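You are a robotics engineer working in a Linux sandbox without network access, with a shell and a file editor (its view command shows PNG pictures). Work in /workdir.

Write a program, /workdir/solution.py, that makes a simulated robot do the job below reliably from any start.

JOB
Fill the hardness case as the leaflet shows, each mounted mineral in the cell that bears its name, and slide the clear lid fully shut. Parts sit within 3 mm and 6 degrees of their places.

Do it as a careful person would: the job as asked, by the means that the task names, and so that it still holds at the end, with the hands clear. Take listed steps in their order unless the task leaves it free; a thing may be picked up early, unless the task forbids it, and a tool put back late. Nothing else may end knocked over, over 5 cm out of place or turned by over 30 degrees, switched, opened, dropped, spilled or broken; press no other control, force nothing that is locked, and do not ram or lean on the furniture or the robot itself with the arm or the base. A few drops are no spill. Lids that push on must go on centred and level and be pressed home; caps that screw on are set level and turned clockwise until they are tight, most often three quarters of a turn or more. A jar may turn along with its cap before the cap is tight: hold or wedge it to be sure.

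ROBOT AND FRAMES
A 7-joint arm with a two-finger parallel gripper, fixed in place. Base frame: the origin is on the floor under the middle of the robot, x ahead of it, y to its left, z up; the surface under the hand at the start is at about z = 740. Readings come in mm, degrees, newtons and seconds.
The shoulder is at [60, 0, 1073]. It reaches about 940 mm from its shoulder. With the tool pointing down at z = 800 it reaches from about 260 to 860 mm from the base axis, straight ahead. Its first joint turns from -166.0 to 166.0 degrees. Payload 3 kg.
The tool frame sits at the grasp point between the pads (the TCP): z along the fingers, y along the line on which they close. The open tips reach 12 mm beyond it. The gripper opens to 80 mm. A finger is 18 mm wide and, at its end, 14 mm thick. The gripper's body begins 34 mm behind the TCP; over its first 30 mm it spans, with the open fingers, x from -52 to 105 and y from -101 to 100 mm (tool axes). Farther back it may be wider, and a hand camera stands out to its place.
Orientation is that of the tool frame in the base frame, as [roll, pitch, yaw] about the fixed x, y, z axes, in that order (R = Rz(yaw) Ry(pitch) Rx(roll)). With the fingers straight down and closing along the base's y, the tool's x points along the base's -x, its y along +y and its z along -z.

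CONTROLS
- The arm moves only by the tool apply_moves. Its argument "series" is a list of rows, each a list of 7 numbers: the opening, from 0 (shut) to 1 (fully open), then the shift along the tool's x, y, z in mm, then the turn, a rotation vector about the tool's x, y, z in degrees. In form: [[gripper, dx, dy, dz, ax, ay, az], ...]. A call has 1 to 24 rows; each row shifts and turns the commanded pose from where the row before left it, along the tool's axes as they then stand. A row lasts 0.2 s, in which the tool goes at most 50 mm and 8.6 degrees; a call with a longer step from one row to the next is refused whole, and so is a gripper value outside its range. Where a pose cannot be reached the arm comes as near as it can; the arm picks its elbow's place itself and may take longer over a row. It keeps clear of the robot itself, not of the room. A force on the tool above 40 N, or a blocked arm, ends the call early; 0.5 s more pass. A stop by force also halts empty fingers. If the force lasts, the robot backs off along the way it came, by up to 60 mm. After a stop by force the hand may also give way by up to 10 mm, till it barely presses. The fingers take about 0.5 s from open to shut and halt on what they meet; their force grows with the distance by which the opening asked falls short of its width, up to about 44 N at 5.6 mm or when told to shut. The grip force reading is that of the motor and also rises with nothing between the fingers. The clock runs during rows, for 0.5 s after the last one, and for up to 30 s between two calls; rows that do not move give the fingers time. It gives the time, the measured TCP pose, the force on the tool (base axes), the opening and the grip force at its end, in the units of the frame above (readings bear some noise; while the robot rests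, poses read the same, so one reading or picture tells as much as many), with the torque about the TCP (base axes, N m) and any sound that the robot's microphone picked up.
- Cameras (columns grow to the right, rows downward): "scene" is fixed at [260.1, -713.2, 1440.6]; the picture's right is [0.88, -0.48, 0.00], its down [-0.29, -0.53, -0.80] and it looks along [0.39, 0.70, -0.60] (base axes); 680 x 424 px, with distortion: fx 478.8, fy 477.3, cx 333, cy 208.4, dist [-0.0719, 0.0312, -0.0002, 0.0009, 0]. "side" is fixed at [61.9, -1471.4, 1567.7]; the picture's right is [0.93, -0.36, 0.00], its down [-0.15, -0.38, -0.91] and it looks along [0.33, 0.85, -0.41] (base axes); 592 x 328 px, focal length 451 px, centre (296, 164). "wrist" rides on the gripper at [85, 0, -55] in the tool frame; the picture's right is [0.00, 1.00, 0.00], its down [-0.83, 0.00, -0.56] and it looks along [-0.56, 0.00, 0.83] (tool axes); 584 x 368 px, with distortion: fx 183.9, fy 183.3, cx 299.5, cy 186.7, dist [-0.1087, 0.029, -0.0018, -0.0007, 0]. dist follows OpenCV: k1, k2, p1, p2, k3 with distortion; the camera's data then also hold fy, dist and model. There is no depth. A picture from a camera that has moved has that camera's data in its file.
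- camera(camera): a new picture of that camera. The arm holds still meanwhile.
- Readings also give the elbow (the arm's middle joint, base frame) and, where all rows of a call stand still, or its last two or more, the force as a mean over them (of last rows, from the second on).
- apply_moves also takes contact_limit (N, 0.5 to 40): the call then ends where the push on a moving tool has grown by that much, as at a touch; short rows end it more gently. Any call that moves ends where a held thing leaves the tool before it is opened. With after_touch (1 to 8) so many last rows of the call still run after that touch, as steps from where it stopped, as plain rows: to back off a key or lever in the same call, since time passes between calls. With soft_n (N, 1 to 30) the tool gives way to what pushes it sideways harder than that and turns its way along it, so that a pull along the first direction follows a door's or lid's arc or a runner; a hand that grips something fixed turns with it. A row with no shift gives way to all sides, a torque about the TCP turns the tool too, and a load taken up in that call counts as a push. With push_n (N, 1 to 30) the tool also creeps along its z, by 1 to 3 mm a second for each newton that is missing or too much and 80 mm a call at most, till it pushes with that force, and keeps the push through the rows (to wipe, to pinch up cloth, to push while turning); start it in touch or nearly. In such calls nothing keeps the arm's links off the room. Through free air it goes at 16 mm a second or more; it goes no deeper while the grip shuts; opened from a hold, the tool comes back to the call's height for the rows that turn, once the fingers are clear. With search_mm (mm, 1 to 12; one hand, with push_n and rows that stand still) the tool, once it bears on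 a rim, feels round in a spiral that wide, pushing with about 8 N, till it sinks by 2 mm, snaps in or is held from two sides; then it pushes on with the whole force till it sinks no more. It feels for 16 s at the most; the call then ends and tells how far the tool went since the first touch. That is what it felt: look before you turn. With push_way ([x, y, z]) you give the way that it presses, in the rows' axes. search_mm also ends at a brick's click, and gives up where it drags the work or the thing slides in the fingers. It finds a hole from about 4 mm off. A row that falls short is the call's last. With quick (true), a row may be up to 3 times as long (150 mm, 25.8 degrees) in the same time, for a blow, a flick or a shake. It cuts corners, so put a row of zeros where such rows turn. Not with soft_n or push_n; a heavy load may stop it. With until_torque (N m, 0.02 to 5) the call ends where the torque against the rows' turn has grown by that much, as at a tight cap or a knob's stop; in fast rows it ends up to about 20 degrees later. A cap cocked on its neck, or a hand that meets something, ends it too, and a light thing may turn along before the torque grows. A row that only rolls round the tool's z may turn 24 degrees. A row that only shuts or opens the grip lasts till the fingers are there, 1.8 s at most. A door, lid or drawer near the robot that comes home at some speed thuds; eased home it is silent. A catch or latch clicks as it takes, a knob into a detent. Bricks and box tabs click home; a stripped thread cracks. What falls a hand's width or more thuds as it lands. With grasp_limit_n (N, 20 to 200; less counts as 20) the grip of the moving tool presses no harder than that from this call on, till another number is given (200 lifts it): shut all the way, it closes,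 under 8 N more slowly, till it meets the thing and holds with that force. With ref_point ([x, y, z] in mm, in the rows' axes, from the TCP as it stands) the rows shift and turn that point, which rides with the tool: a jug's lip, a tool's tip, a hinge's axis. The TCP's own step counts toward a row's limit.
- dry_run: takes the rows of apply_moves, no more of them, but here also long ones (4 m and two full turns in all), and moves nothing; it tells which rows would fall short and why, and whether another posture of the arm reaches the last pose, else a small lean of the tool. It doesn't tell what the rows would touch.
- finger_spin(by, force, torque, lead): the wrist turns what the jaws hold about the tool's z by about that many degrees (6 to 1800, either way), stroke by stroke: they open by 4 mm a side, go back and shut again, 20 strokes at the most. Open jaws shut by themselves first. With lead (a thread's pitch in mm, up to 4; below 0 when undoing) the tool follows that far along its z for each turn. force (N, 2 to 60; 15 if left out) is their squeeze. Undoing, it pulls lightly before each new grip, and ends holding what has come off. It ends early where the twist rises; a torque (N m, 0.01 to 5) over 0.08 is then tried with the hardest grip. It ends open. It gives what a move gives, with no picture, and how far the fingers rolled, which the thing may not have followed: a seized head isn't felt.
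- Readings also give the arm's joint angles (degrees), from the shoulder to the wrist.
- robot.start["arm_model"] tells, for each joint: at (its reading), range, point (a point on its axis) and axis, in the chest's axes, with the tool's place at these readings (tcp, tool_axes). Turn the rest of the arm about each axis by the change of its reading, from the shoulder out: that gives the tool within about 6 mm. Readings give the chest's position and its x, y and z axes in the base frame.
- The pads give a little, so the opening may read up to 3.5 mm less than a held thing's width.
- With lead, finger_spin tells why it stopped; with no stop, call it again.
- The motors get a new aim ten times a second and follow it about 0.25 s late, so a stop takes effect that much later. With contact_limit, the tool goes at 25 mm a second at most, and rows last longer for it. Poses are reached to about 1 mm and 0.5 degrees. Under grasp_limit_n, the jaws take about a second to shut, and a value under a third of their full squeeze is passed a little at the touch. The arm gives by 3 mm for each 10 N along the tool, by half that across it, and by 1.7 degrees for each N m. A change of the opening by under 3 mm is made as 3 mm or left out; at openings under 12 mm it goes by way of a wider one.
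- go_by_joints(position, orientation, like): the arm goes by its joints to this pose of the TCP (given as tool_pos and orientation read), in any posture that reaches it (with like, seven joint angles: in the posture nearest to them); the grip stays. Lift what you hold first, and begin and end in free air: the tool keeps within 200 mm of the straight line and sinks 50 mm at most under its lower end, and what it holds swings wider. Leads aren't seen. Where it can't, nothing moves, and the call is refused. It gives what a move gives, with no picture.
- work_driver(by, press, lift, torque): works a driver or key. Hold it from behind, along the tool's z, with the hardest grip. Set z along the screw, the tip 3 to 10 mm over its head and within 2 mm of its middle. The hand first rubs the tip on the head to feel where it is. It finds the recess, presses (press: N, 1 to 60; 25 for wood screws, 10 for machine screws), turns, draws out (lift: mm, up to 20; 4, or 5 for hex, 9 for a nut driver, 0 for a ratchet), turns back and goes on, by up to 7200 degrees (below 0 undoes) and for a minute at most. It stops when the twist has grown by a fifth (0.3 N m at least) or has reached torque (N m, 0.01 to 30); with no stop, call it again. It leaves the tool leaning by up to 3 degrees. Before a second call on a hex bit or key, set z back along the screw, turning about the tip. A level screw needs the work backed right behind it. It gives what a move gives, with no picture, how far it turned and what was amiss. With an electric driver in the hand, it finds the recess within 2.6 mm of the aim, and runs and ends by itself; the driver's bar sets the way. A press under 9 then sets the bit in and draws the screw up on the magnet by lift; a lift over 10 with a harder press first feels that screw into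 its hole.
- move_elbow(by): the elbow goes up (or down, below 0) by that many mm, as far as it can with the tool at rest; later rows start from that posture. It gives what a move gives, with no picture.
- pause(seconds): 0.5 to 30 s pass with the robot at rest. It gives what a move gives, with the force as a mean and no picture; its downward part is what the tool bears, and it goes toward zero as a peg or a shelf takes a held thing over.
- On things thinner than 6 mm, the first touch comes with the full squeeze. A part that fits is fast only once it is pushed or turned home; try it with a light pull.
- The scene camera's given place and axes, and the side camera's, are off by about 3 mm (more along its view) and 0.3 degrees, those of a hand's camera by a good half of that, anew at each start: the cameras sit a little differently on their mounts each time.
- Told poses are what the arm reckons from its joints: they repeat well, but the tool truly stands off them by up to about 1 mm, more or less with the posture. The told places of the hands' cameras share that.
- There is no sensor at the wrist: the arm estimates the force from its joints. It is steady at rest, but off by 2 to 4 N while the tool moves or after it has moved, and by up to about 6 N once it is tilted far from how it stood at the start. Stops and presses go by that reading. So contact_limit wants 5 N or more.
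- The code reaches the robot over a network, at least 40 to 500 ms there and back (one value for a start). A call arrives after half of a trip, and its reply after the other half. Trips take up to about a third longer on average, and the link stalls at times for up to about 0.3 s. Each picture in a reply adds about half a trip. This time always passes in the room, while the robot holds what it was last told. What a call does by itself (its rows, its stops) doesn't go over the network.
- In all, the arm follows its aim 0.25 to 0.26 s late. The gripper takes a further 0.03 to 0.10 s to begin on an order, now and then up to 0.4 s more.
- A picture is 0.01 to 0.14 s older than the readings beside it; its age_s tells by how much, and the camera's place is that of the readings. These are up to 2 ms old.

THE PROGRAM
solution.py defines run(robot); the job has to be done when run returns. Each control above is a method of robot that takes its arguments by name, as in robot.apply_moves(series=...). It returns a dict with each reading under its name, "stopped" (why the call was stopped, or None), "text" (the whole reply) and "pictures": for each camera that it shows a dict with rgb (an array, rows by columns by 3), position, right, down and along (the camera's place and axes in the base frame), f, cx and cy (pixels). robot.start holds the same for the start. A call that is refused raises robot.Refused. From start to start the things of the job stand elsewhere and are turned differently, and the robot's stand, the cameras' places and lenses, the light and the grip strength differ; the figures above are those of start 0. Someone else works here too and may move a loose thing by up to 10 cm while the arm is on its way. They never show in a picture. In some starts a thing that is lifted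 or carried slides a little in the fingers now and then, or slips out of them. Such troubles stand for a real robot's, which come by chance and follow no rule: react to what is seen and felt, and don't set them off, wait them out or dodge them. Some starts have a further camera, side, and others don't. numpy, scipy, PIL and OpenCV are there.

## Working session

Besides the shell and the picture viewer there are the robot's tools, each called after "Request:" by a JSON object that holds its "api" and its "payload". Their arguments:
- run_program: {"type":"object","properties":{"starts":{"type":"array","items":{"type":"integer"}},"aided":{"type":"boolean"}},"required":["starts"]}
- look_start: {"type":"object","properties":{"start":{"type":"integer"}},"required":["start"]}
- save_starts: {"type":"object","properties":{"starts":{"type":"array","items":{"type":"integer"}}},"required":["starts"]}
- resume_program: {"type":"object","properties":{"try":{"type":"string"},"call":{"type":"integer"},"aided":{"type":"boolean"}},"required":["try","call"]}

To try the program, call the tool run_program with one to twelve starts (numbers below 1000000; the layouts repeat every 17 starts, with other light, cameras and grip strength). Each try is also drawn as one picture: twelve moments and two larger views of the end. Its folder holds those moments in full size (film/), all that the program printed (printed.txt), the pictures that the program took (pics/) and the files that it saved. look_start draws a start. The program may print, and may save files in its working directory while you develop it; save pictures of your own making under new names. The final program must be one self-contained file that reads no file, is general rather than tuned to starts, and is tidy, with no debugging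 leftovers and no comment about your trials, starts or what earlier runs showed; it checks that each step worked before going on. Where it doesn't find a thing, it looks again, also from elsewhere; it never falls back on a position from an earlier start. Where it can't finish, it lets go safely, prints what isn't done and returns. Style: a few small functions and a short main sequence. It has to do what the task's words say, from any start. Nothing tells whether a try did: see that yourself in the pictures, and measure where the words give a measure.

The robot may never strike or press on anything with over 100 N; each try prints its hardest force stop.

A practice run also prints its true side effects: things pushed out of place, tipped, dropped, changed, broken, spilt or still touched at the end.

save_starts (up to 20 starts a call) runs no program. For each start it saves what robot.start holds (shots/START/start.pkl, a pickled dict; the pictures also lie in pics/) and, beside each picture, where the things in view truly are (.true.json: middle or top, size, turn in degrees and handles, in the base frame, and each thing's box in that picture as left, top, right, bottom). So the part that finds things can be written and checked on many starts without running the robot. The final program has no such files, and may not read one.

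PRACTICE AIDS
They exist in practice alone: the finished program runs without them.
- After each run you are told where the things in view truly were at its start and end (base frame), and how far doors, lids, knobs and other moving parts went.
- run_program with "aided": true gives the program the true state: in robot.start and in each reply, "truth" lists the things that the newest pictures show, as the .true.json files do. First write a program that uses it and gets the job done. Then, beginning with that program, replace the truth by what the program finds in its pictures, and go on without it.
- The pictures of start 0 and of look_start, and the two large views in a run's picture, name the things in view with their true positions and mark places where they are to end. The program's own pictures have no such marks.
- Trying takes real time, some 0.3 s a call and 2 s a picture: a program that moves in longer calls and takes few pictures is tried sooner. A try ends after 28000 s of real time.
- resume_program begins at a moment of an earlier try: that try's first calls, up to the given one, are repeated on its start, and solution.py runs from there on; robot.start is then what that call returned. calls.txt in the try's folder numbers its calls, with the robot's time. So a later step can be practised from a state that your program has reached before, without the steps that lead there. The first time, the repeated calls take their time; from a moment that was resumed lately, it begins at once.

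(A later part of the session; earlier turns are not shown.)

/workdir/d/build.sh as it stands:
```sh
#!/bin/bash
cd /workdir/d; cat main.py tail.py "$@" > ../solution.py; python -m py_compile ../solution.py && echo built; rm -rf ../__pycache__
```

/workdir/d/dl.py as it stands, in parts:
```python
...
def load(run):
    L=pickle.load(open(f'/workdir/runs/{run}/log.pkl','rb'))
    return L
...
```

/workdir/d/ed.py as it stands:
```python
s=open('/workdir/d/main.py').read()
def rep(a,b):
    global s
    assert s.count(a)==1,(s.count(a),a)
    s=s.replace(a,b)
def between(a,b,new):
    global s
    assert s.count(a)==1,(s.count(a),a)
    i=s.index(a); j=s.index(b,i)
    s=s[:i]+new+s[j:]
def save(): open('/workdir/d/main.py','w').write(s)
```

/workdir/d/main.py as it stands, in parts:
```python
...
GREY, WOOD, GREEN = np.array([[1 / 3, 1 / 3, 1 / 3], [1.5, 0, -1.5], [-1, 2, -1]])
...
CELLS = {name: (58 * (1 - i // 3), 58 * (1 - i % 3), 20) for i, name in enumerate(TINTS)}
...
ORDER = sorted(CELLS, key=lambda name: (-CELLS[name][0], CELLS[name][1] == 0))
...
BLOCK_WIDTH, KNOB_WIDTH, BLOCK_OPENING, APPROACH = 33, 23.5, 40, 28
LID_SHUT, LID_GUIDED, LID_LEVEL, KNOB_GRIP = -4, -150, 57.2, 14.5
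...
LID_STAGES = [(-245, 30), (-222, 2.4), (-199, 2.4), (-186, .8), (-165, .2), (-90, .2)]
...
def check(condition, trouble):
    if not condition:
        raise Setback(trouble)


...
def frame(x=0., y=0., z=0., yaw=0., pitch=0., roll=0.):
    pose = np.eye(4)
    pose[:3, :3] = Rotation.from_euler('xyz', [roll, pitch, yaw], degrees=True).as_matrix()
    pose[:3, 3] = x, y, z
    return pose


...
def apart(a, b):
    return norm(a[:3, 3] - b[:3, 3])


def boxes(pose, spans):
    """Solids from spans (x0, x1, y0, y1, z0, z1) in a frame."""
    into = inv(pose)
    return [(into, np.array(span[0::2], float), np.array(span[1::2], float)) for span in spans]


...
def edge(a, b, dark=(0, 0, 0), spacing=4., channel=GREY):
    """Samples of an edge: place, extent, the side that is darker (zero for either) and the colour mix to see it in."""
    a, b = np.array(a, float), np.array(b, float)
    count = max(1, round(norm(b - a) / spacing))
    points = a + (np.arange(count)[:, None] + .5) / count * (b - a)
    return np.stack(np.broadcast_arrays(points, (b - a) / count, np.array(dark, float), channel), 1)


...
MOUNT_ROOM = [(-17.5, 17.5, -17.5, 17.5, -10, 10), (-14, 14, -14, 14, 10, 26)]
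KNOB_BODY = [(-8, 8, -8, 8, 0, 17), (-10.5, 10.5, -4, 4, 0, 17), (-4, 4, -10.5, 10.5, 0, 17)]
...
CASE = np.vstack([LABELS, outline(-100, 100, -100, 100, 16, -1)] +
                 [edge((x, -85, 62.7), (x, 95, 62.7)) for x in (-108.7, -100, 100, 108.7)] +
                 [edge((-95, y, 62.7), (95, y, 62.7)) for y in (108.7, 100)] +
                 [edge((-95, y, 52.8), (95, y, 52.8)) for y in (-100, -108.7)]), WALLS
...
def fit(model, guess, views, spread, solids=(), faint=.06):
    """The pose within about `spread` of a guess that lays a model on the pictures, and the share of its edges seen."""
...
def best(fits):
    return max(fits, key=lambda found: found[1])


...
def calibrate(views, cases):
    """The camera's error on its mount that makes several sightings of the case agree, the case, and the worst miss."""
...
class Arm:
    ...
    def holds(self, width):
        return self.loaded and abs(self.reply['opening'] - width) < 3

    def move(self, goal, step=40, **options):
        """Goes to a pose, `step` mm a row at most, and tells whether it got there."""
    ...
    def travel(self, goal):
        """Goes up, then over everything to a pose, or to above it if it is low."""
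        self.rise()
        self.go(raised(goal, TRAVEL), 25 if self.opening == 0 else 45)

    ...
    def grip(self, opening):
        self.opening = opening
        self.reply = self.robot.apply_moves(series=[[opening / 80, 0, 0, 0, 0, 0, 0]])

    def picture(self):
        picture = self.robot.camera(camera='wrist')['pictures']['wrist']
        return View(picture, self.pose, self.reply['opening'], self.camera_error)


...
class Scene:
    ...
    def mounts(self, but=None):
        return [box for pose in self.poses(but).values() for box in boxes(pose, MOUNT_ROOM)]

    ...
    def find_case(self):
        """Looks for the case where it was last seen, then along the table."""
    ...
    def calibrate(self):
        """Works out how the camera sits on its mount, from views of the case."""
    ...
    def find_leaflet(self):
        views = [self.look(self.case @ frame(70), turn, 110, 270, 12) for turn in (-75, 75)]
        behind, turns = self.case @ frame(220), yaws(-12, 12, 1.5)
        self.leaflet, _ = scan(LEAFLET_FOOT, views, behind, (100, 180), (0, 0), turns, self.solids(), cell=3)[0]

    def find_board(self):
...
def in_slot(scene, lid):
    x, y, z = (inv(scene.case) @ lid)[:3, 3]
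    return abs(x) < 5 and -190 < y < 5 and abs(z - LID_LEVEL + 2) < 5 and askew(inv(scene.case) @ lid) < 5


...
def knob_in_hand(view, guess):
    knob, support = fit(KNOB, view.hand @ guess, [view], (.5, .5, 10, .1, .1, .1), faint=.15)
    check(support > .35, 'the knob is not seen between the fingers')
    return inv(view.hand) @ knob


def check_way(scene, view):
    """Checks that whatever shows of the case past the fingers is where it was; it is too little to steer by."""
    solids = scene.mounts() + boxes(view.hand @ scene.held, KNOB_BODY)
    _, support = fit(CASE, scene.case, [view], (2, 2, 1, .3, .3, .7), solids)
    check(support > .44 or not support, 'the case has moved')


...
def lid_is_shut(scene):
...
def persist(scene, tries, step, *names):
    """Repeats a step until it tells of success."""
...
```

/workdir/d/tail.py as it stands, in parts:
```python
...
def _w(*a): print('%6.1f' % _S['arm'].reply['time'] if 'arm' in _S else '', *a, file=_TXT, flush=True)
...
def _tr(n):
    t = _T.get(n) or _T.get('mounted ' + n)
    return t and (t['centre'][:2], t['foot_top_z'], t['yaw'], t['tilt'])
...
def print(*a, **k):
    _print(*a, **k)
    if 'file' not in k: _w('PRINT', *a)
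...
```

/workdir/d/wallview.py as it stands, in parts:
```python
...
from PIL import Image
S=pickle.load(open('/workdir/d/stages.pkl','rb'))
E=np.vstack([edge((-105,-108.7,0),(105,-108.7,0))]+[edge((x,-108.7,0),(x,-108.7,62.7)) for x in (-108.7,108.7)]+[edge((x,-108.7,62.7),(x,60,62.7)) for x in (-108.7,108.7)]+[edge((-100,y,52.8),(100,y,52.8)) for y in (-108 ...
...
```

View /workdir/d/wallview.png

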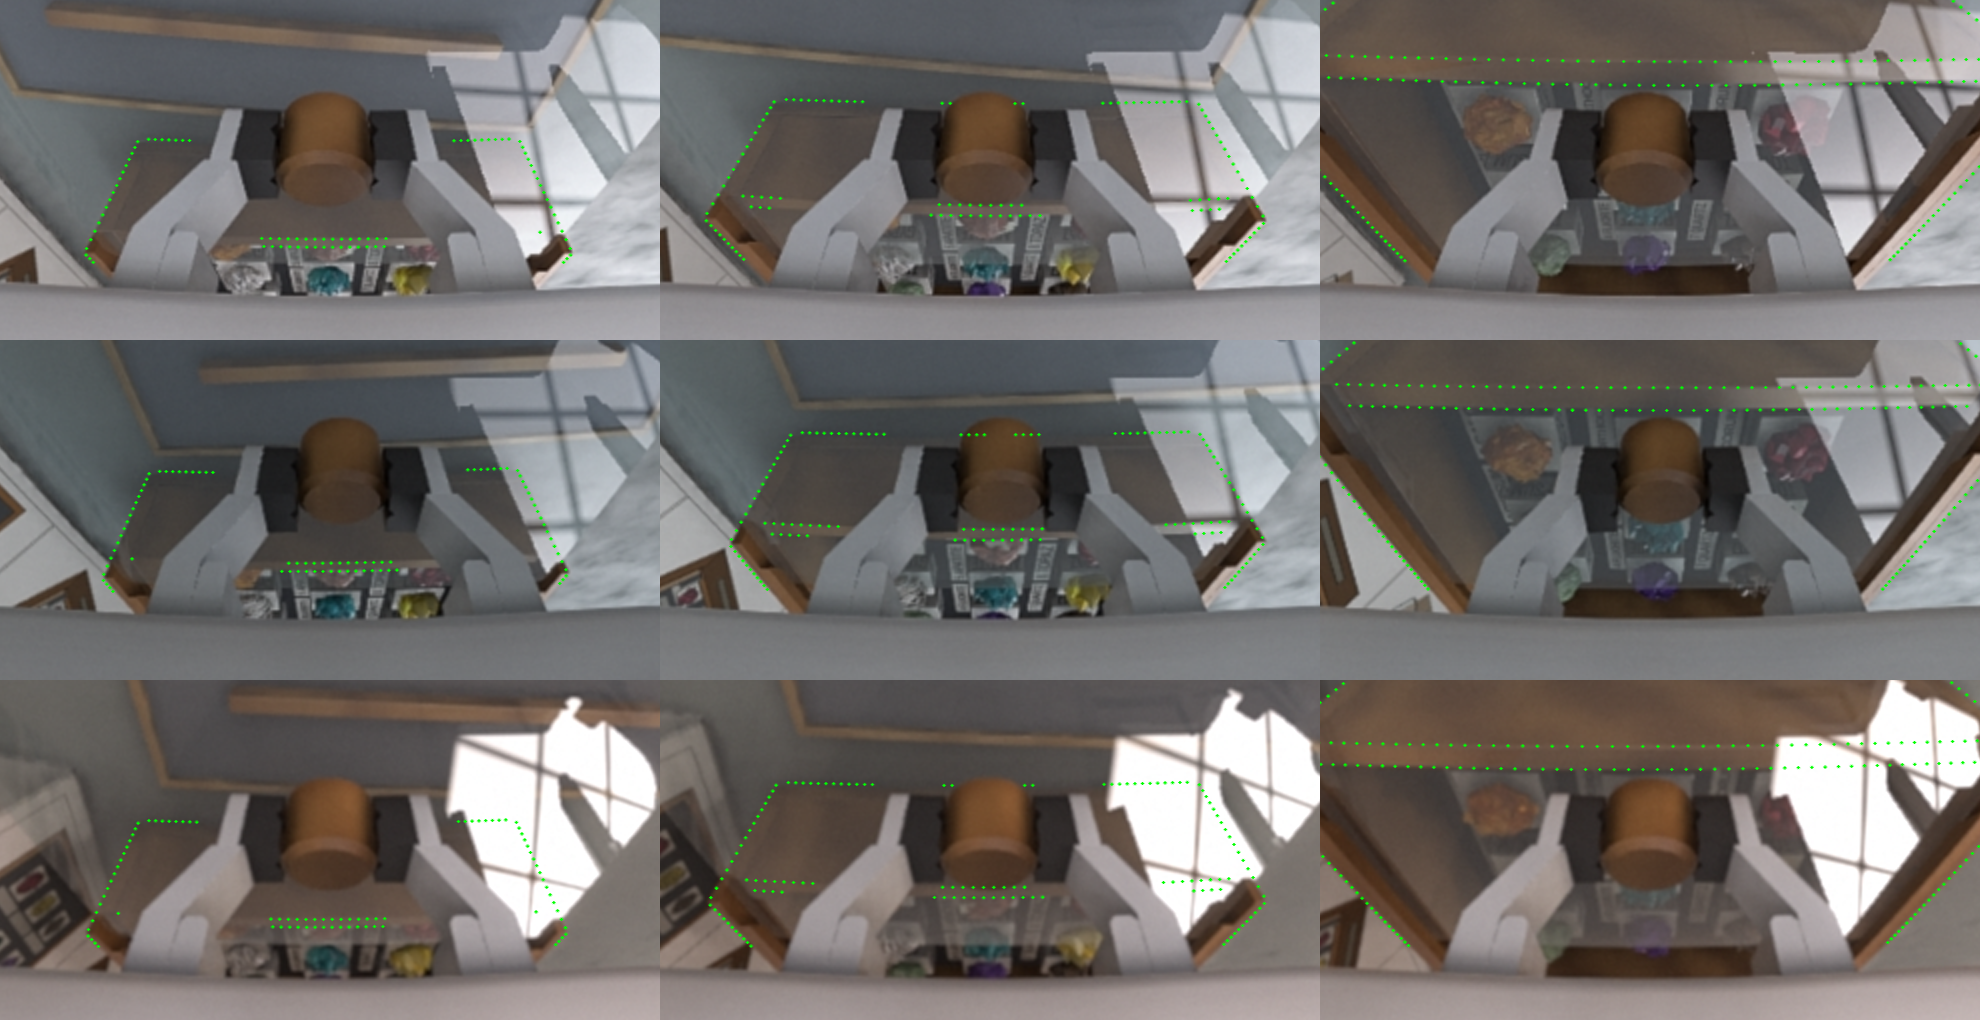

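```bash
cd /workdir && export OMP_NUM_THREADS=1 && cat > d/wall.py <<'EOF'
import sys,pickle,numpy as np
sys.path.insert(0,'/workdir/d')
from main import *
np.set_printoptions(suppress=True,linewidth=200,precision=2)
S=pickle.load(open('/workdir/d/stages.pkl','rb'))
CORN=[edge((x,-108.7,4),(x,-108.7,60),(x,0,0),2,WOOD) for x in (-108.7,108.7)]
FOOT=edge((-105,-108.7,-.5),(105,-108.7,-.5),(0,-1,0),6,WOOD)
for tag,W in (('both',(np.vstack(CORN+[FOOT]),[])),('corners',(np.vstack(CORN),[]))):
    R={}
    for k,(case,vs) in S.items():
        if k[0] in ('029_start112','029_start123456'): continue
        for v in vs[1:]:
            y=min((-245,-222,-199,-186,-165,-90),key=lambda a:abs(a-(inv(case)@v.hand)[1,3]))
            sol=boxes(v.hand@frame(z=-KNOB_GRIP),KNOB_BODY)
            for d in (0,8,13,27,40):
                c=case@frame(y=-d)
                p,s=best(fit(W,c@frame(y=y0),[v],(1.5,10,.1,.1,.1,1),sol) for y0 in (0,15,30))
                old=fit(CASE,c,[v],(2,2,1,.3,.3,.7),sol+[b for x,yy,z in CELLS.values() for b in boxes(c@frame(x,yy,z),MOUNT_ROOM)])[1] if tag=='both' else 1
                R.setdefault((y,d),[]).append(((inv(c)@p)[1,3],s,old))
    print(tag)
    for (y,d),r in sorted(R.items()):
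        r=np.array(r); print(y,d,'shift',np.percentile(r[:,0],[0,10,50,90,100]),'support',np.percentile(r[:,1],[0,10,50,100]),'new alarm %d/%d'%(((r[:,0]>7)&(r[:,1]>.3)).sum(),len(r)),'old alarm %d'%((r[:,2]<=.44)&(r[:,2]>0)).sum(),'old min %.2f'%r[:,2].min())
EOF
python3 d/wall.py
```

```text
both
-245 0 shift [-0.34 -0.12  0.2   1.61  2.53] support [0.43 0.54 0.74 0.82] new alarm 0/22 old alarm 0 old min 0.50
-245 8 shift [ 7.76  7.86  8.2  11.19 11.53] support [0.44 0.54 0.74 0.85] new alarm 22/22 old alarm 0 old min 0.46
-245 13 shift [12.7  12.86 13.13 14.75 15.73] support [0.43 0.54 0.74 0.82] new alarm 22/22 old alarm 13 old min 0.36
-245 27 shift [26.72 26.8  27.12 28.67 29.83] support [0.43 0.54 0.74 0.82] new alarm 22/22 old alarm 22 old min 0.31
-245 40 shift [39.3  39.65 39.9  40.49 41.19] support [0.42 0.54 0.73 0.81] new alarm 22/22 old alarm 22 old min 0.26
-222 0 shift [-0.46 -0.17  0.79  2.96  4.65] support [0.4  0.45 0.66 0.81] new alarm 0/22 old alarm 0 old min 0.00
-222 8 shift [ 7.57  7.93  8.47 10.52 12.53] support [0.4  0.45 0.66 0.81] new alarm 22/22 old alarm 1 old min 0.43
-222 13 shift [12.56 12.83 13.53 15.78 17.67] support [0.44 0.45 0.66 0.81] new alarm 22/22 old alarm 18 old min 0.25
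-222 27 shift [26.56 26.84 27.43 29.74 31.29] support [0.4  0.45 0.66 0.8 ] new alarm 22/22 old alarm 22 old min 0.09
-222 40 shift [39.42 39.59 40.34 42.46 44.12] support [0.38 0.42 0.65 0.8 ] new alarm 22/22 old alarm 22 old min 0.10
-199 0 shift [-0.66 -0.23  0.24  0.97  4.16] support [0.45 0.51 0.61 0.76] new alarm 0/22 old alarm 0 old min 0.49
-199 8 shift [ 7.38  7.8   8.22  8.96 12.13] support [0.45 0.51 0.62 0.76] new alarm 22/22 old alarm 2 old min 0.37
-199 13 shift [12.35 12.71 13.33 16.12 22.07] support [0.45 0.51 0.62 0.76] new alarm 22/22 old alarm 11 old min 0.30
-199 27 shift [26.36 26.73 27.2  27.9  31.11] support [0.45 0.51 0.62 0.76] new alarm 22/22 old alarm 22 old min 0.26
-199 40 shift [39.28 39.7  40.15 40.77 43.24] support [0.44 0.51 0.6  0.72] new alarm 22/22 old alarm 22 old min 0.25
-186 0 shift [-0.84 -0.38  0.11  0.54  0.71] support [0.46 0.52 0.58 0.68] new alarm 0/22 old alarm 0 old min 0.50
-186 8 shift [7.12 7.63 8.08 8.54 8.75] support [0.46 0.52 0.58 0.68] new alarm 22/22 old alarm 9 old min 0.39
-186 13 shift [12.16 12.6  13.06 13.49 13.64] support [0.46 0.52 0.58 0.68] new alarm 22/22 old alarm 12 old min 0.31
-186 27 shift [26.16 26.63 27.09 27.52 27.72] support [0.46 0.52 0.58 0.68] new alarm 22/22 old alarm 19 old min 0.29
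-186 40 shift [39.11 39.56 40.02 40.48 40.64] support [0.46 0.52 0.58 0.68] new alarm 22/22 old alarm 22 old min 0.29
-165 0 shift [-0.48 -0.3   0.16  0.63  3.1 ] support [0.49 0.56 0.61 0.7 ] new alarm 0/22 old alarm 0 old min 0.51
-165 8 shift [7.54 7.67 8.15 8.55 8.86] support [0.49 0.55 0.61 0.7 ] new alarm 22/22 old alarm 1 old min 0.44
-165 13 shift [12.52 12.66 13.12 13.55 13.83] support [0.48 0.55 0.61 0.7 ] new alarm 22/22 old alarm 2 old min 0.43
-165 27 shift [26.49 26.67 27.14 27.55 27.83] support [0.49 0.55 0.61 0.7 ] new alarm 22/22 old alarm 20 old min 0.37
-165 40 shift [39.49 39.67 40.11 40.51 40.77] support [0.48 0.55 0.61 0.7 ] new alarm 22/22 old alarm 22 old min 0.31
-90 0 shift [-0.33 -0.22  0.13  0.51  0.68] support [0.61 0.67 0.7  0.8 ] new alarm 0/22 old alarm 0 old min 0.53
-90 8 shift [7.65 7.78 8.12 8.51 8.67] support [0.61 0.66 0.7  0.8 ] new alarm 22/22 old alarm 4 old min 0.43
-90 13 shift [12.68 12.79 13.13 13.51 13.68] support [0.61 0.67 0.7  0.8 ] new alarm 22/22 old alarm 16 old min 0.37
-90 27 shift [26.68 26.78 27.14 27.51 27.68] support [0.61 0.67 0.7  0.8 ] new alarm 22/22 old alarm 22 old min 0.37
-90 40 shift [39.63 39.77 40.1  40.49 40.6 ] support [0.61 0.65 0.68 0.8 ] new alarm 22/22 old alarm 22 old min 0.33
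corners
-245 0 shift [-0.63 -0.47 -0.16  0.41  0.56] support [0.44 0.6  0.8  0.85] new alarm 0/22 old alarm 0 old min 1.00
-245 8 shift [7.23 7.37 7.84 8.47 8.9 ] support [0.44 0.6  0.8  0.85] new alarm 22/22 old alarm 0 old min 1.00
-245 13 shift [12.4  12.44 12.77 13.47 13.59] support [0.44 0.6  0.8  0.86] new alarm 22/22 old alarm 0 old min 1.00
-245 27 shift [26.42 26.53 26.82 27.48 27.6 ] support [0.44 0.6  0.8  0.85] new alarm 22/22 old alarm 0 old min 1.00
-245 40 shift [39.18 39.25 39.61 40.22 40.42] support [0.43 0.59 0.8  0.85] new alarm 22/22 old alarm 0 old min 1.00
-222 0 shift [-0.63 -0.54  0.16  1.16  4.69] support [0.42 0.5  0.73 0.85] new alarm 0/22 old alarm 0 old min 1.00
-222 8 shift [ 7.24  7.56  8.02  9.04 12.58] support [0.42 0.5  0.73 0.85] new alarm 22/22 old alarm 0 old min 1.00
-222 13 shift [12.16 12.57 12.95 14.01 17.7 ] support [0.42 0.5  0.73 0.85] new alarm 22/22 old alarm 0 old min 1.00
-222 27 shift [26.18 26.35 26.94 28.17 31.49] support [0.42 0.5  0.73 0.85] new alarm 22/22 old alarm 0 old min 1.00
-222 40 shift [38.79 39.33 39.69 40.65 42.21] support [0.39 0.45 0.71 0.85] new alarm 22/22 old alarm 0 old min 1.00
-199 0 shift [-0.7  -0.33  0.03  3.03  9.13] support [0.49 0.55 0.67 0.82] new alarm 1/22 old alarm 0 old min 1.00
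-199 8 shift [ 7.34  7.67  7.99 10.98 33.82] support [0.49 0.55 0.67 0.82] new alarm 22/22 old alarm 0 old min 1.00
-199 13 shift [12.31 12.64 13.   17.25 38.67] support [0.49 0.55 0.67 0.82] new alarm 22/22 old alarm 0 old min 1.00
-199 27 shift [26.31 26.65 26.91 27.6  31.3 ] support [0.49 0.55 0.67 0.82] new alarm 22/22 old alarm 0 old min 1.00
-199 40 shift [39.24 39.57 39.88 40.43 43.14] support [0.48 0.55 0.67 0.82] new alarm 22/22 old alarm 0 old min 1.00
-186 0 shift [-0.86 -0.57 -0.17  0.34  0.43] support [0.49 0.58 0.69 0.79] new alarm 0/22 old alarm 0 old min 1.00
-186 8 shift [7.11 7.46 7.81 8.33 8.48] support [0.5  0.58 0.69 0.79] new alarm 22/22 old alarm 0 old min 1.00
-186 13 shift [12.08 12.44 12.81 13.31 13.45] support [0.5  0.58 0.69 0.79] new alarm 22/22 old alarm 0 old min 1.00
-186 27 shift [26.09 26.44 26.79 27.32 27.44] support [0.5  0.58 0.69 0.79] new alarm 22/22 old alarm 0 old min 1.00
-186 40 shift [39.1  39.4  39.74 40.29 40.35] support [0.49 0.58 0.69 0.79] new alarm 22/22 old alarm 0 old min 1.00
-165 0 shift [-0.67 -0.52 -0.04  0.27  0.48] support [0.51 0.66 0.73 0.84] new alarm 0/22 old alarm 0 old min 1.00
-165 8 shift [7.34 7.5  7.95 8.26 8.46] support [0.52 0.66 0.73 0.84] new alarm 22/22 old alarm 0 old min 1.00
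-165 13 shift [12.29 12.49 12.95 13.23 13.41] support [0.52 0.66 0.73 0.84] new alarm 22/22 old alarm 0 old min 1.00
-165 27 shift [26.29 26.5  26.95 27.23 27.42] support [0.52 0.66 0.73 0.84] new alarm 22/22 old alarm 0 old min 1.00
-165 40 shift [39.3  39.46 39.93 40.21 40.42] support [0.52 0.66 0.73 0.84] new alarm 22/22 old alarm 0 old min 1.00
-90 0 shift [-0.56 -0.37 -0.1   0.25  0.38] support [0.77 0.79 0.83 0.88] new alarm 0/22 old alarm 0 old min 1.00
-90 8 shift [7.45 7.63 7.9  8.25 8.38] support [0.77 0.79 0.83 0.88] new alarm 22/22 old alarm 0 old min 1.00
-90 13 shift [12.43 12.63 12.9  13.26 13.38] support [0.77 0.79 0.83 0.88] new alarm 22/22 old alarm 0 old min 1.00
-90 27 shift [26.43 26.63 26.9  27.25 27.38] support [0.77 0.79 0.83 0.88] new alarm 22/22 old alarm 0 old min 1.00
-90 40 shift [39.43 39.63 39.89 40.25 40.38] support [0.77 0.79 0.83 0.88] new alarm 22/22 old alarm 0 old min 1.00
```

```bash
cd /workdir/d && export OMP_NUM_THREADS=1 && python3 - <<'EOF'
import ed
ed.rep("LID_STAGES = [(-245, 30), (-222, 2.4), (-199, 2.4), (-186, .8), (-165, .2), (-90, .2)]",
       "LID_STAGES = [(-245, 30), (-222, 2.4), (-199, 2.4), (-186, .8)] + [(y, .2) for y in (-165, -138, -111, -84, -50)]")
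ed.rep("""BOARD = np.vstack(""","""SLOT_END = np.vstack([edge((x, -108.7, 4), (x, -108.7, 60), (x, 0, 0), 2, WOOD) for x in (-108.7, 108.7)] +
                     [edge((-105, -108.7, -.5), (105, -108.7, -.5), (0, -1, 0), 6, WOOD)]), []
BOARD = np.vstack(""")
ed.between("def check_way(","def lid_is_shut(",'''def check_way(scene, view):
    """Checks that the case is where it was, as it slides away under less force than the arm can feel."""
    case, solids = scene.case, scene.mounts() + boxes(view.hand @ scene.held, KNOB_BODY)
    _, support = fit(CASE, case, [view], (2, 2, 1, .3, .3, .7), solids)
    check(support > .44 or not support, 'the case has moved')
    fits = [fit(SLOT_END, case @ frame(y=y), [view], (1.5, 6, .1, .1, .1, 1), solids) for y in (0, 12, 24, 36)]
    pushed, support = best(fits)
    check(apart(pushed, case) < 8 or support < fits[0][1] + .1, 'the lid is pushing the case along')


def slide_lid(scene):
    """Takes the held lid stage by stage into the slot, while it stays put in the fingers, and presses it home."""
    arm = scene.arm
    gripped, lid = knob_in_hand(arm.picture(), scene.held), arm.pose @ scene.held
    start = (inv(scene.case) @ lid)[1, 3] + 5 if in_slot(scene, lid) else -np.inf
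    for y, height in [stage for stage in LID_STAGES if stage[0] > start]:
        hand = scene.case @ frame(0, y, LID_LEVEL + height, 90) @ inv(scene.held)
        if height > 20:
            arm.travel(hand)
        else:
            arrived = arm.move(hand, 5, contact_limit=7 if y < LID_GUIDED else 14)
            check(arrived, 'the lid is held up on its way into the slot')
        check(arm.holds(KNOB_WIDTH), 'the lid slipped out')
        view = arm.picture()
        check(apart(knob_in_hand(view, gripped), gripped) < 1.5, 'the lid has slid in the fingers')
        check_way(scene, view)
    arm.move(scene.case @ frame(0, LID_SHUT + 3, LID_LEVEL + .2, 90) @ inv(scene.held), 5, contact_limit=14)


''')
ed.rep("persist(scene, 10, shut_lid)","persist(scene, 14, shut_lid)")
ed.save()
EOF
cat > wall2.py <<'EOF'
import sys,pickle,numpy as np
sys.path.insert(0,'/workdir/d')
from main import *
np.set_printoptions(suppress=True,linewidth=200,precision=2)
S=pickle.load(open('/workdir/d/stages.pkl','rb'))
R={}; K=[]
for k,(case,vs) in S.items():
    if k[0] in ('029_start112','029_start123456'): continue
    g=knob_in_hand(vs[0],frame(z=-KNOB_GRIP)); K.append((k[0],np.array([apart(knob_in_hand(v,g),g) for v in vs[1:]])))
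    for v in vs[1:]:
        y=min((-245,-222,-199,-186,-165,-90),key=lambda a:abs(a-(inv(case)@v.hand)[1,3]))
        sol=boxes(v.hand@frame(z=-KNOB_GRIP),KNOB_BODY)
        for d in (0,13,27,40):
            c=case@frame(y=-d)
            fits=[fit(SLOT_END,c@frame(y=y0),[v],(1.5,6,.1,.1,.1,1),sol) for y0 in (0,12,24,36)]
            p,s=best(fits)
            R.setdefault((y,d),[]).append((not(apart(p,c)<8 or s<fits[0][1]+.1), max(f[1] for f in fits if apart(f[0],c)>=8)-fits[0][1]))
for (y,d),r in sorted(R.items()):
    r=np.array(r); print(y,d,'alarms %d/%d'%(r[:,0].sum(),len(r)),'margin',np.percentile(r[:,1],[0,10,50,90,100]))
print(np.array([k[1].max() for k in K if len(k[1])]))
EOF
python3 wall2.py; awk 'length>120' main.py; cat inject4.py inject5.py inject6.py | head -90
```

```text
-245 0 alarms 0/22 margin [-0.82 -0.81 -0.74 -0.54 -0.43]
-245 13 alarms 2/22 margin [0.01 0.01 0.02 0.07 0.36]
-245 27 alarms 22/22 margin [0.39 0.54 0.66 0.73 0.78]
-245 40 alarms 22/22 margin [0.37 0.42 0.64 0.72 0.73]
-222 0 alarms 0/22 margin [-0.8  -0.76 -0.54 -0.33 -0.19]
-222 13 alarms 11/22 margin [0.   0.01 0.09 0.4  0.47]
-222 27 alarms 22/22 margin [0.32 0.37 0.54 0.71 0.74]
-222 40 alarms 22/22 margin [0.28 0.31 0.54 0.66 0.72]
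-199 0 alarms 0/22 margin [-0.59 -0.55 -0.39 -0.09  0.04]
-199 13 alarms 10/22 margin [0.   0.   0.06 0.44 0.56]
-199 27 alarms 22/22 margin [0.31 0.35 0.48 0.63 0.73]
-199 40 alarms 22/22 margin [0.3  0.36 0.47 0.59 0.63]
-186 0 alarms 0/22 margin [-0.54 -0.52 -0.34 -0.19 -0.03]
-186 13 alarms 14/22 margin [0.   0.01 0.38 0.54 0.61]
-186 27 alarms 22/22 margin [0.23 0.25 0.45 0.55 0.59]
-186 40 alarms 22/22 margin [0.18 0.24 0.43 0.55 0.58]
-165 0 alarms 0/22 margin [-0.57 -0.49 -0.41 -0.28 -0.2 ]
-165 13 alarms 22/22 margin [0.14 0.23 0.39 0.59 0.59]
-165 27 alarms 22/22 margin [0.21 0.28 0.49 0.54 0.66]
-165 40 alarms 22/22 margin [0.21 0.29 0.48 0.56 0.67]
-90 0 alarms 0/22 margin [-0.65 -0.56 -0.5  -0.43 -0.37]
-90 13 alarms 22/22 margin [0.58 0.6  0.66 0.71 0.77]
-90 27 alarms 22/22 margin [0.4  0.54 0.63 0.71 0.77]
-90 40 alarms 22/22 margin [0.29 0.4  0.58 0.7  0.78]
[0.23 0.24 4.1  3.93 0.28 0.29 0.25 0.57 0.27 0.46 0.36 0.2  0.23 0.44 0.24 0.19 0.41 2.68 0.4  4.09 0.45 0.38]

import os as _os
def _quit(scene): raise _S['arm'].robot.Refused('injected')
def carry(scene, hand):
    scene.arm.travel(hand); _quit(scene)
_sl = slide_lid
def slide_lid(scene):
    scene.arm.travel(scene.case @ frame(0, -245, 100, 90)); _quit(scene)
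_fc = fill_case
def fill_case(scene):
    if scene.case[0, 3] > 600: _fc(scene)

# lid trials: provoked jams
_errs = [frame(z=6), frame(z=-7), frame(y=8), frame(pitch=-3)]
_tl = take_lid
def take_lid(scene):
    _tl(scene)
    _S['err'] = _errs.pop(0) if _errs else np.eye(4)
    _w('INJECT', _c(_S['err']), _tr('hardness case'))
_mv2 = Arm.move
def _move2(s, goal, step=40, **o):
    if _tb.extract_stack()[-2].name == 'slide_lid': goal = goal @ inv(_S['err'])
    return _mv2(s, goal, step, **o)
Arm.move = _move2
def _run(robot):
    scene = Scene(Arm(robot))
    if robot.start['time'] > 10: scene.seated = set(ORDER)
    scene.calibrate(); scene.find_leaflet(); scene.find_board(); scene.find_case()
    try: persist(scene, 10, shut_lid); print('lid done')
    except Setback as e: print('FAIL', e)

# lid trials on a filled case: a jam, then last pushes that fall short
_errs = [frame(z=6), frame(pitch=-3)]; _short = [40, 12, 4]
_tl = take_lid
def take_lid(scene):
    _tl(scene)
    _S['err'] = _errs.pop(0) if _errs else np.eye(4)
    _w('INJECT', _c(_S['err']), _tr('hardness case')); _S['scene'] = scene
_mv2 = Arm.move
def _move2(s, goal, step=40, **o):
    if _tb.extract_stack()[-2].name == 'slide_lid':
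        goal = goal @ inv(_S['err'])
        if _short and (inv(_S['scene'].case) @ goal)[1, 3] > -10: goal = goal @ frame(-_short.pop(0) - 3)
    return _mv2(s, goal, step, **o)
Arm.move = _move2
def _run(robot):
    scene = Scene(Arm(robot))
    scene.calibrate(); scene.seated = set(ORDER); scene.find_leaflet(); scene.find_board(); scene.find_case()
    try: persist(scene, 10, shut_lid); print('lid done')
    except Setback as e: print('FAIL', e)
```

```bash
cd /workdir/d && export OMP_NUM_THREADS=1 && python3 - <<'EOF'
import ed
ed.between("    fits = [fit(SLOT_END,","\n\n\ndef slide_lid(",'''    _, stayed = fit(SLOT_END, case, [view], (1.5, 1.5, .1, .1, .1, 1), solids)
    pose, pushed = best(fit(SLOT_END, case @ frame(y=y), [view], (1.5, 6, .1, .1, .1, 1), solids) for y in (12, 24, 36))
    check(apart(pose, case) < 8 or pushed < stayed + .1, 'the lid is pushing the case along')''')
ed.save()
s=open('wall2.py').read()
s=s.replace("fits=[fit(SLOT_END,c@frame(y=y0),[v],(1.5,6,.1,.1,.1,1),sol) for y0 in (0,12,24,36)]","fits=[fit(SLOT_END,c@frame(y=y0),[v],(1.5,6 if y0 else 1.5,.1,.1,.1,1),sol) for y0 in (0,12,24,36)]").replace("best(fits)","best(fits[1:])")
open('wall2.py','w').write(s)
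EOF
python3 wall2.py | head -24; awk 'length>120' main.py
cat > inject7.py <<'EOF'

# (stage y from which it applies, kind)
_plan = [(-166, 'raise'), (-139, 'stop'), (None, None)]
_tl = take_lid
def take_lid(scene):
    _tl(scene); _S['scene'] = scene
    _S['inj'] = _plan.pop(0) if _plan else (None, None)
    print('attempt', _S['inj'], 'case', _tr('hardness case'), 'lid', _tr('sliding lid'))
_mv2 = Arm.move
def _move2(s, goal, step=40, **o):
    if _tb.extract_stack()[-2].name == 'slide_lid':
        y0, kind = _S['inj']; y = (inv(_S['scene'].case) @ goal)[1, 3]
        if kind and y > y0 - 3:
            if kind == 'raise': goal = frame(z=7) @ goal
            if kind == 'lower': goal = frame(z=-7) @ goal
            if kind == 'stop': _mv2(s, goal, step, **o); return False
            if kind == 'drop':
                _mv2(s, goal, step, **o); s.grip(30); _mv2(s, frame(z=30) @ goal, 5); s.grip(0); return False
    return _mv2(s, goal, step, **o)
Arm.move = _move2
_cw = check_way
def check_way(scene, view):
    _w('   truth', _tr('hardness case'), _tr('sliding lid')); _cw(scene, view)
def _run(robot):
    scene = Scene(Arm(robot))
    scene.calibrate(); scene.seated = set(ORDER); scene.find_leaflet(); scene.find_board(); scene.find_case()
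    try: persist(scene, 14, shut_lid); print('lid done')
    except Setback as e: print('FAIL', e)
EOF
./build.sh inject7.py
```

```text
-245 0 alarms 0/22 margin [-0.82 -0.81 -0.74 -0.54 -0.42]
-245 13 alarms 22/22 margin [0.14 0.26 0.45 0.54 0.66]
-245 27 alarms 22/22 margin [0.4  0.54 0.67 0.74 0.79]
-245 40 alarms 22/22 margin [0.38 0.48 0.67 0.75 0.78]
-222 0 alarms 0/22 margin [-0.77 -0.73 -0.54 -0.3  -0.16]
-222 13 alarms 22/22 margin [0.35 0.39 0.58 0.74 0.77]
-222 27 alarms 22/22 margin [0.33 0.38 0.56 0.73 0.77]
-222 40 alarms 22/22 margin [0.31 0.34 0.57 0.71 0.73]
-199 0 alarms 0/22 margin [-0.57 -0.5  -0.39 -0.09  0.04]
-199 13 alarms 22/22 margin [0.41 0.45 0.57 0.67 0.74]
-199 27 alarms 22/22 margin [0.37 0.41 0.49 0.64 0.74]
-199 40 alarms 22/22 margin [0.33 0.4  0.52 0.6  0.66]
-186 0 alarms 0/22 margin [-0.53 -0.52 -0.34 -0.19 -0.02]
-186 13 alarms 22/22 margin [0.4  0.45 0.54 0.61 0.62]
-186 27 alarms 22/22 margin [0.24 0.29 0.47 0.56 0.6 ]
-186 40 alarms 22/22 margin [0.34 0.4  0.52 0.57 0.64]
-165 0 alarms 0/22 margin [-0.57 -0.49 -0.41 -0.28 -0.2 ]
-165 13 alarms 22/22 margin [0.46 0.49 0.56 0.6  0.61]
-165 27 alarms 22/22 margin [0.26 0.33 0.51 0.58 0.67]
-165 40 alarms 22/22 margin [0.35 0.43 0.54 0.59 0.68]
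-90 0 alarms 0/22 margin [-0.65 -0.56 -0.49 -0.43 -0.37]
-90 13 alarms 22/22 margin [0.57 0.6  0.67 0.72 0.78]
-90 27 alarms 22/22 margin [0.56 0.59 0.65 0.72 0.77]
-90 40 alarms 22/22 margin [0.29 0.42 0.62 0.71 0.77]
built
```

Request:
{"api": "resume_program", "payload": {"try": "029_start123456", "call": 402, "aided": true}}

```text
start 123456: the program ran to its end; ended at 886 s after 130 calls; force stops 0; side effects: none; picture: runs/033_start123456/film.png
truly, at the start (base frame, mm): hardness case middle [751.0, -28.0, 771.0], turned -88.0 degrees; mounted talc middle [730.0, 154.0, 768.0], turned -86.0 degrees; mounted gypsum middle [825.0, 304.0, 766.0], turned -97.0 degrees; mounted calcite middle [652.0, 230.0, 765.0], turned -88.0 degrees; mounted fluorite middle [726.0, 284.0, 766.0], turned -63.0 degrees; mounted apatite middle [828.0, 380.0, 758.0], turned -122.0 degrees; mounted orthoclase middle [652.0, 154.0, 766.0], turned -84.0 degrees; mounted quartz middle [808.0, 184.0, 766.0], turned -108.0 degrees; mounted topaz middle [710.0, 226.0, 768.0], turned 6.0 degrees; mounted corundum middle [675.0, 385.0, 757.0], turned 93.0 degrees; sliding lid middle [713.0, -408.0, 767.0], turned 10.0 degrees
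truly, at the end (base frame, mm): hardness case middle [751.0, -28.0, 771.0], turned -88.0 degrees; mounted talc middle [808.0, 31.0, 769.0], turned -178.0 degrees; mounted gypsum middle [809.0, -27.0, 767.0], turned -88.0 degrees; mounted calcite middle [810.0, -84.0, 766.0], turned -89.0 degrees; mounted fluorite middle [750.0, 29.0, 767.0], turned -88.0 degrees; mounted apatite middle [751.0, -28.0, 768.0], turned 92.0 degrees; mounted orthoclase middle [753.0, -85.0, 767.0], turned -178.0 degrees; mounted quartz middle [691.0, 27.0, 767.0], turned 2.0 degrees; mounted topaz middle [694.0, -30.0, 769.0], turned -88.0 degrees; mounted corundum middle [695.0, -87.0, 768.0], turned 2.0 degrees; sliding lid middle [751.0, -32.0, 805.0], turned 92.0 degrees; hardness case leaflet middle [1031.0, -44.0, 873.0], turned -89.0 degrees; mineral board middle [730.0, 230.0, 746.0], turned -90.0 degrees; lid board middle [717.0, -312.0, 748.0], turned -103.0 degrees
attempt (-166, 'raise') case ([751.0, -28.0], [740.0, 803.0], -88.0, 0) lid ([713.0, -409.0], [742.0, 792.0], 10.0, 6)
Setback: the knob is not seen between the fingers
attempt (-139, 'stop') case ([751.0, -28.0], [740.0, 803.0], -88.0, 0) lid ([759.0, -278.0], [757.0, 781.0], 92.0, 0)
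Setback: the lid is held up on its way into the slot
attempt (None, None) case ([751.0, -28.0], [740.0, 803.0], -88.0, 0) lid ([755.0, -166.0], [791.0, 818.0], 92.0, 1)
lid done
```

```bash
cd /workdir && grep -E "truth|move|PRINT|check_way|knob_in" runs/033_start123456/dev.txt | cut -c1-210 | tail -75
```

```text
 739.8    fit knob_in_hand KNOB [17] [ 713.  -408.1  759.3   10.4   -2.5    5.3] d [-0.   0.1 -0.1 -0.  -0.  -0. ] 0.65
 745.3    fit knob_in_hand KNOB [18] [ 758.9 -272.6  827.4   91.3    0.2   -0. ] d [ 0.1 -0.2 -0.   0.   0.  -0. ] 0.60
 745.3    truth ([751.0, -28.0], [740.0, 803.0], -88.0, 0) ([759.0, -272.0], [822.0, 848.0], 91.0, 1)
 745.3    fit check_way CASE [18] [750.6 -28.3 740.2   1.8   0.    0. ] d [-0.5 -0.2  0.   0.   0.   0.1] 0.59
 745.3    fit check_way None [18] [750.8 -28.  740.2   1.5   0.   -0. ] d [-0.3  0.1  0.  -0.   0.  -0.2] 0.79
 748.1    move 41 True [ 757.6 -249.5  813.8   91.7    0.     0. ] miss [ 0.5  0.3 -0.6] [0.7, 0.3, -0.9]
 748.1    fit knob_in_hand KNOB [19] [ 758.  -249.6  799.4   91.8    0.2   -0. ] d [ 0.1 -0.1  0.3 -0.   0.  -0. ] 0.63
 748.1    truth ([751.0, -28.0], [740.0, 803.0], -88.0, 0) ([758.0, -249.0], [794.0, 820.0], 92.0, 1)
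 748.1    fit check_way CASE [19] [751.2 -28.6 739.9   1.6   0.    0.1] d [ 0.1 -0.5 -0.3  0.1  0.  -0. ] 0.59
 748.1    fit check_way None [19] [751.1 -27.5 740.2   1.9  -0.   -0. ] d [-0.   0.6  0.  -0.  -0.   0.2] 0.46
 750.4    move 43 True [ 756.9 -226.6  813.8   91.7    0.     0. ] miss [ 0.2  0.1 -0.3] [1.1, -0.6, -1.4]
 750.4    fit knob_in_hand KNOB [20] [ 757.  -227.   799.2   91.8    0.2   -0. ] d [ 0.  -0.1 -0.3  0.  -0.  -0. ] 0.61
 750.4    truth ([751.0, -28.0], [740.0, 803.0], -88.0, 0) ([757.0, -227.0], [794.0, 820.0], 92.0, 1)
 750.4    fit check_way CASE [20] [751.3 -28.8 739.9   1.7   0.    0.1] d [ 0.2 -0.7 -0.3  0.1  0.  -0. ] 0.59
 750.4    fit check_way None [20] [751.  -27.9 740.2   2.   -0.   -0. ] d [-0.1  0.2  0.  -0.  -0.   0.3] 0.52
 752.2    move 45 True [ 756.6 -213.6  812.2   91.7    0.     0. ] miss [-0.2 -0.1 -0.5] [1.0, -0.8, -0.6]
 752.2    fit knob_in_hand KNOB [21] [ 756.5 -214.2  797.9   91.8    0.2    0.1] d [ 0.  -0.2  0.2  0.  -0.   0. ] 0.64
 752.2    truth ([751.0, -28.0], [740.0, 803.0], -88.0, 0) ([756.0, -214.0], [793.0, 818.0], 92.0, 0)
 752.2    fit check_way CASE [21] [751.3 -28.2 740.1   1.6   0.    0. ] d [ 0.2 -0.1 -0.1  0.   0.  -0.1] 0.57
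 752.2    fit check_way None [21] [751.  -27.5 740.2   2.5  -0.   -0. ] d [-0.1  0.5  0.  -0.  -0.   0.9] 0.52
 754.5    move 47 True [ 755.9 -192.6  818.6   91.7    0.     0. ] miss [-0.1  0.4 -0.3] [0.8, -0.7, -1.3]
 754.5    fit knob_in_hand KNOB [22] [ 755.7 -192.6  792.7   91.9   -0.3   -0.1] d [ -0.    0.1 -11.6   0.   -0.   -0. ] 0.33
 754.5 PRINT Setback: the knob is not seen between the fingers
 759.1    move 49 True [ 758.2 -273.   818.3   91.9   -0.3   -0.1] miss [ 0.2  1.  -0.7] [0.6, 1.8, -2.2]
 762.7    move 50 False [ 758.4 -272.   754.    91.8   -0.4   -0.1] miss [ 0.1 -0.2 29.9] [-0.2, 0.0, 1.8]
 822.8    move 83 True [ 758.4 -278.   775.3   91.5   -0.    -0.1] miss [ 0.4 -0.4 -0.3] [0.2, 1.0, -0.3]
 823.8 PRINT attempt (-139, 'stop') case ([751.0, -28.0], [740.0, 803.0], -88.0, 0) lid ([759.0, -278.0], [757.0, 781.0], 92.0, 0)
 823.8    fit knob_in_hand KNOB [37] [ 758.7 -278.1  761.3   91.4   -0.    -0.1] d [-0.  -0.   0.4  0.  -0.  -0. ] 0.69
 827.1    fit knob_in_hand KNOB [38] [ 758.9 -274.   828.1   91.9   -0.    -0.1] d [ 0.  -0.  -0.1  0.   0.  -0. ] 0.58
 827.1    truth ([751.0, -28.0], [740.0, 803.0], -88.0, 0) ([759.0, -274.0], [824.0, 848.0], 92.0, 0)
 827.1    fit check_way CASE [38] [751.4 -28.  740.2   1.7   0.    0. ] d [ 0.4  0.2  0.2  0.   0.  -0. ] 0.52
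 827.1    fit check_way None [38] [751.2 -28.  740.    1.8  -0.   -0. ] d [ 0.2  0.1  0.  -0.  -0.   0.1] 0.77
 830.0    move 89 True [ 757.6 -250.5  813.8   91.7    0.     0. ] miss [ 0.  -0.5  0.2] [-0.7, 1.0, -2.0]
 830.0    fit knob_in_hand KNOB [39] [ 757.7 -250.6  799.9   91.9   -0.    -0.1] d [-0.  -0.1 -0.3  0.  -0.   0. ] 0.63
 830.0    truth ([751.0, -28.0], [740.0, 803.0], -88.0, 0) ([758.0, -251.0], [796.0, 820.0], 92.0, 0)
 830.0    fit check_way CASE [39] [751.3 -28.4 740.    1.7   0.    0. ] d [ 0.3 -0.2 -0.   0.   0.  -0. ] 0.67
 830.0    fit check_way None [39] [751.1 -27.6 740.    2.   -0.   -0. ] d [ 0.1  0.6  0.  -0.  -0.   0.3] 0.48
 832.2    move 91 True [ 756.9 -227.6  813.8   91.7    0.     0. ] miss [ 0.  -0.7  0.3] [0.3, 1.2, -1.5]
 832.2    fit knob_in_hand KNOB [40] [ 757.1 -227.9  800.4   91.8   -0.    -0.1] d [ 0.  -0.2  0.1  0.   0.   0. ] 0.61
 832.2    truth ([751.0, -28.0], [740.0, 803.0], -88.0, 0) ([757.0, -228.0], [796.0, 820.0], 92.0, 0)
 832.2    fit check_way CASE [40] [751.3 -28.  740.2   1.7  -0.   -0. ] d [ 0.3  0.1  0.2 -0.  -0.   0. ] 0.60
 832.2    fit check_way None [40] [750.9 -27.6 740.    2.2  -0.   -0. ] d [-0.1  0.6  0.  -0.  -0.   0.5] 0.46
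 834.0    move 93 True [ 756.5 -214.6  812.2   91.7    0.     0. ] miss [-0.1 -0.1  0.2] [1.0, 0.1, -3.2]
 834.0    fit knob_in_hand KNOB [41] [ 756.7 -214.3  798.4   91.8   -0.    -0.1] d [-0.  -0.2 -0.2  0.  -0.   0. ] 0.62
 834.0    truth ([751.0, -28.0], [740.0, 803.0], -88.0, 0) ([756.0, -214.0], [794.0, 818.0], 92.0, 0)
 834.0    fit check_way CASE [41] [751.5 -28.2 740.1   1.6   0.1  -0. ] d [ 0.5  0.   0.1 -0.   0.1 -0.1] 0.52
 834.0    fit check_way None [41] [751.  -27.8 740.    2.5  -0.   -0. ] d [ 0.   0.4  0.  -0.  -0.   0.9] 0.50
 836.3    move 95 True [ 755.9 -193.6  811.6   91.7    0.     0. ] miss [0.4 0.1 0.1] [0.0, 2.0, -1.1]
 836.3    fit knob_in_hand KNOB [42] [ 756.3 -193.1  798.1   91.4   -0.     0. ] d [-0.  -0.   0.2 -0.   0.  -0. ] 0.64
 836.3    truth ([751.0, -28.0], [740.0, 803.0], -88.0, 0) ([756.0, -193.0], [793.0, 818.0], 92.0, 0)
 836.3    fit check_way CASE [42] [751.1 -27.9 740.3   1.6   0.1   0. ] d [ 0.1  0.3  0.3  0.   0.1 -0.1] 0.59
 836.3    fit check_way None [42] [750.7 -28.  740.    2.6  -0.   -0. ] d [-0.3  0.2  0.  -0.  -0.   0.9] 0.59
 838.7    move 97 True [ 755.1 -166.6  811.6   91.7    0.     0. ] miss [ 0.3 -0.   0.5] [0.7, 1.0, -0.8]
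 838.7 PRINT Setback: the lid is held up on its way into the slot
 840.0    move 98 False [ 755.4 -166.6  754.    91.3    0.    -0. ] miss [ 0.6  0.  57. ] [0.4, 0.7, -0.5]
 864.9    move 114 True [ 755.4 -166.   810.8   91.6   -0.    -0. ] miss [-0.2 -0.3 -0.2] [0.8, 1.0, -0.4]
 866.0 PRINT attempt (None, None) case ([751.0, -28.0], [740.0, 803.0], -88.0, 0) lid ([755.0, -166.0], [791.0, 818.0], 92.0, 1)
 866.0    fit knob_in_hand KNOB [49] [ 755.1 -166.   796.5   91.6    0.3    0.2] d [-0. -0. -0.  0. -0.  0.] 0.59
 868.4    move 117 True [ 754.  -139.4  811.7   91.6    0.     0. ] miss [ 0.1 -0.  -0.1] [1.0, 0.2, -0.3]
 868.4    fit knob_in_hand KNOB [50] [ 754.  -139.2  797.8   91.6    0.3    0.2] d [-0.   0.1  0.5 -0.  -0.  -0. ] 0.64
 868.4    truth ([751.0, -28.0], [740.0, 803.0], -88.0, 0) ([754.0, -139.0], [792.0, 818.0], 92.0, 0)
 868.4    fit check_way CASE [50] [751.1 -28.3 740.1   1.6   0.   -0. ] d [ 0.3 -0.2  0.  -0.   0.  -0. ] 0.52
 868.4    fit check_way None [50] [750.5 -27.8 740.    0.5   0.   -0. ] d [-0.3  0.3  0.  -0.   0.  -1.2] 0.68
 870.9    move 119 True [ 753.2 -112.4  811.7   91.6    0.     0. ] miss [-0.5 -0.2 -0.1] [1.6, 0.7, -0.6]
 870.9    fit knob_in_hand KNOB [51] [ 752.8 -112.3  797.5   91.6    0.1    0. ] d [-0.  -0.   0.3  0.  -0.  -0. ] 0.65
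 870.9    truth ([751.0, -28.0], [740.0, 803.0], -88.0, 0) ([753.0, -112.0], [793.0, 818.0], 92.0, 0)
 870.9    fit check_way CASE [51] [751.  -28.2 739.8   1.7   0.1   0. ] d [ 0.2 -0.1 -0.2  0.   0.1  0. ] 0.59
 870.9    fit check_way None [51] [751.  -27.3 740.1   1.6  -0.   -0. ] d [ 0.2  0.8  0.  -0.  -0.  -0.1] 0.76
 873.6    move 121 True [752.2 -78.4 811.7  91.6   0.    0. ] miss [-0.1  0.4 -0.1] [0.0, -0.5, 0.9]
 873.6    fit knob_in_hand KNOB [52] [752.1 -77.7 797.8  91.6  -0.   -0.1] d [-0.1  0.1  0.5  0.  -0.  -0. ] 0.66
 873.6    truth ([751.0, -28.0], [740.0, 803.0], -88.0, 0) ([752.0, -78.0], [793.0, 818.0], 92.0, 0)
 873.6    fit check_way CASE [52] [750.9 -28.1 740.1   1.7   0.   -0. ] d [ 0.1 -0.   0.1 -0.   0.   0. ] 0.61
 873.6    fit check_way None [52] [750.7 -27.9 740.    1.6   0.    0. ] d [-0.1  0.2  0.   0.   0.  -0. ] 0.84
 876.9    move 123 True [750.8 -29.4 811.7  91.6   0.    0. ] miss [-0.2 -2.8  0.4] [1.1, -5.4, 1.0]
 886.0 PRINT lid done
```

```bash
cd /workdir && tail -62 runs/029_start113/calls.txt | paste - - - - - - && sed -i "s/^_plan = .*/_plan = [(-166, 'raise'), (-186, 'drop'), (-139, 'lower'), (-112, 'raise')]/" d/inject7.py && d/build.sh inject7.py
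```

```text
269 421.4 s apply_moves	270 421.6 s camera	271 423.5 s apply_moves	272 425.2 s apply_moves	273 426.6 s apply_moves	274 427.7 s apply_moves
275 429.2 s apply_moves	276 430.3 s apply_moves	277 432.1 s apply_moves	278 433.8 s apply_moves	279 435.3 s apply_moves	280 435.5 s camera
281 438.4 s apply_moves	282 438.6 s camera	283 441.9 s apply_moves	284 442.1 s camera	285 444.2 s apply_moves	286 444.4 s camera
287 447.1 s apply_moves	288 447.3 s camera	289 449.9 s apply_moves	290 450.2 s camera	291 453.7 s apply_moves	292 453.9 s camera
293 458.5 s apply_moves	294 458.8 s camera	295 462.8 s apply_moves	296 463.1 s camera	297 465.7 s apply_moves	298 465.9 s camera
299 468.6 s apply_moves	300 468.8 s camera	301 472.9 s apply_moves	302 473.1 s camera	303 476.6 s apply_moves	304 476.8 s camera
305 481.5 s apply_moves	306 481.8 s camera	307 485.6 s apply_moves	308 487.2 s apply_moves	309 487.5 s camera	310 489.5 s apply_moves
311 492.2 s apply_moves	312 492.4 s camera	313 495.1 s apply_moves	314 495.4 s camera	315 497.4 s apply_moves	316 497.6 s camera
317 499.3 s apply_moves	318 499.5 s camera	319 501.6 s apply_moves	320 501.8 s camera	321 506.1 s apply_moves	322 506.3 s camera
323 511.0 s apply_moves	324 512.5 s apply_moves	325 514.3 s apply_moves	326 515.4 s apply_moves	327 516.7 s apply_moves	328 517.0 s camera
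329 520.4 s apply_moves	330 520.6 s camera				
built
```

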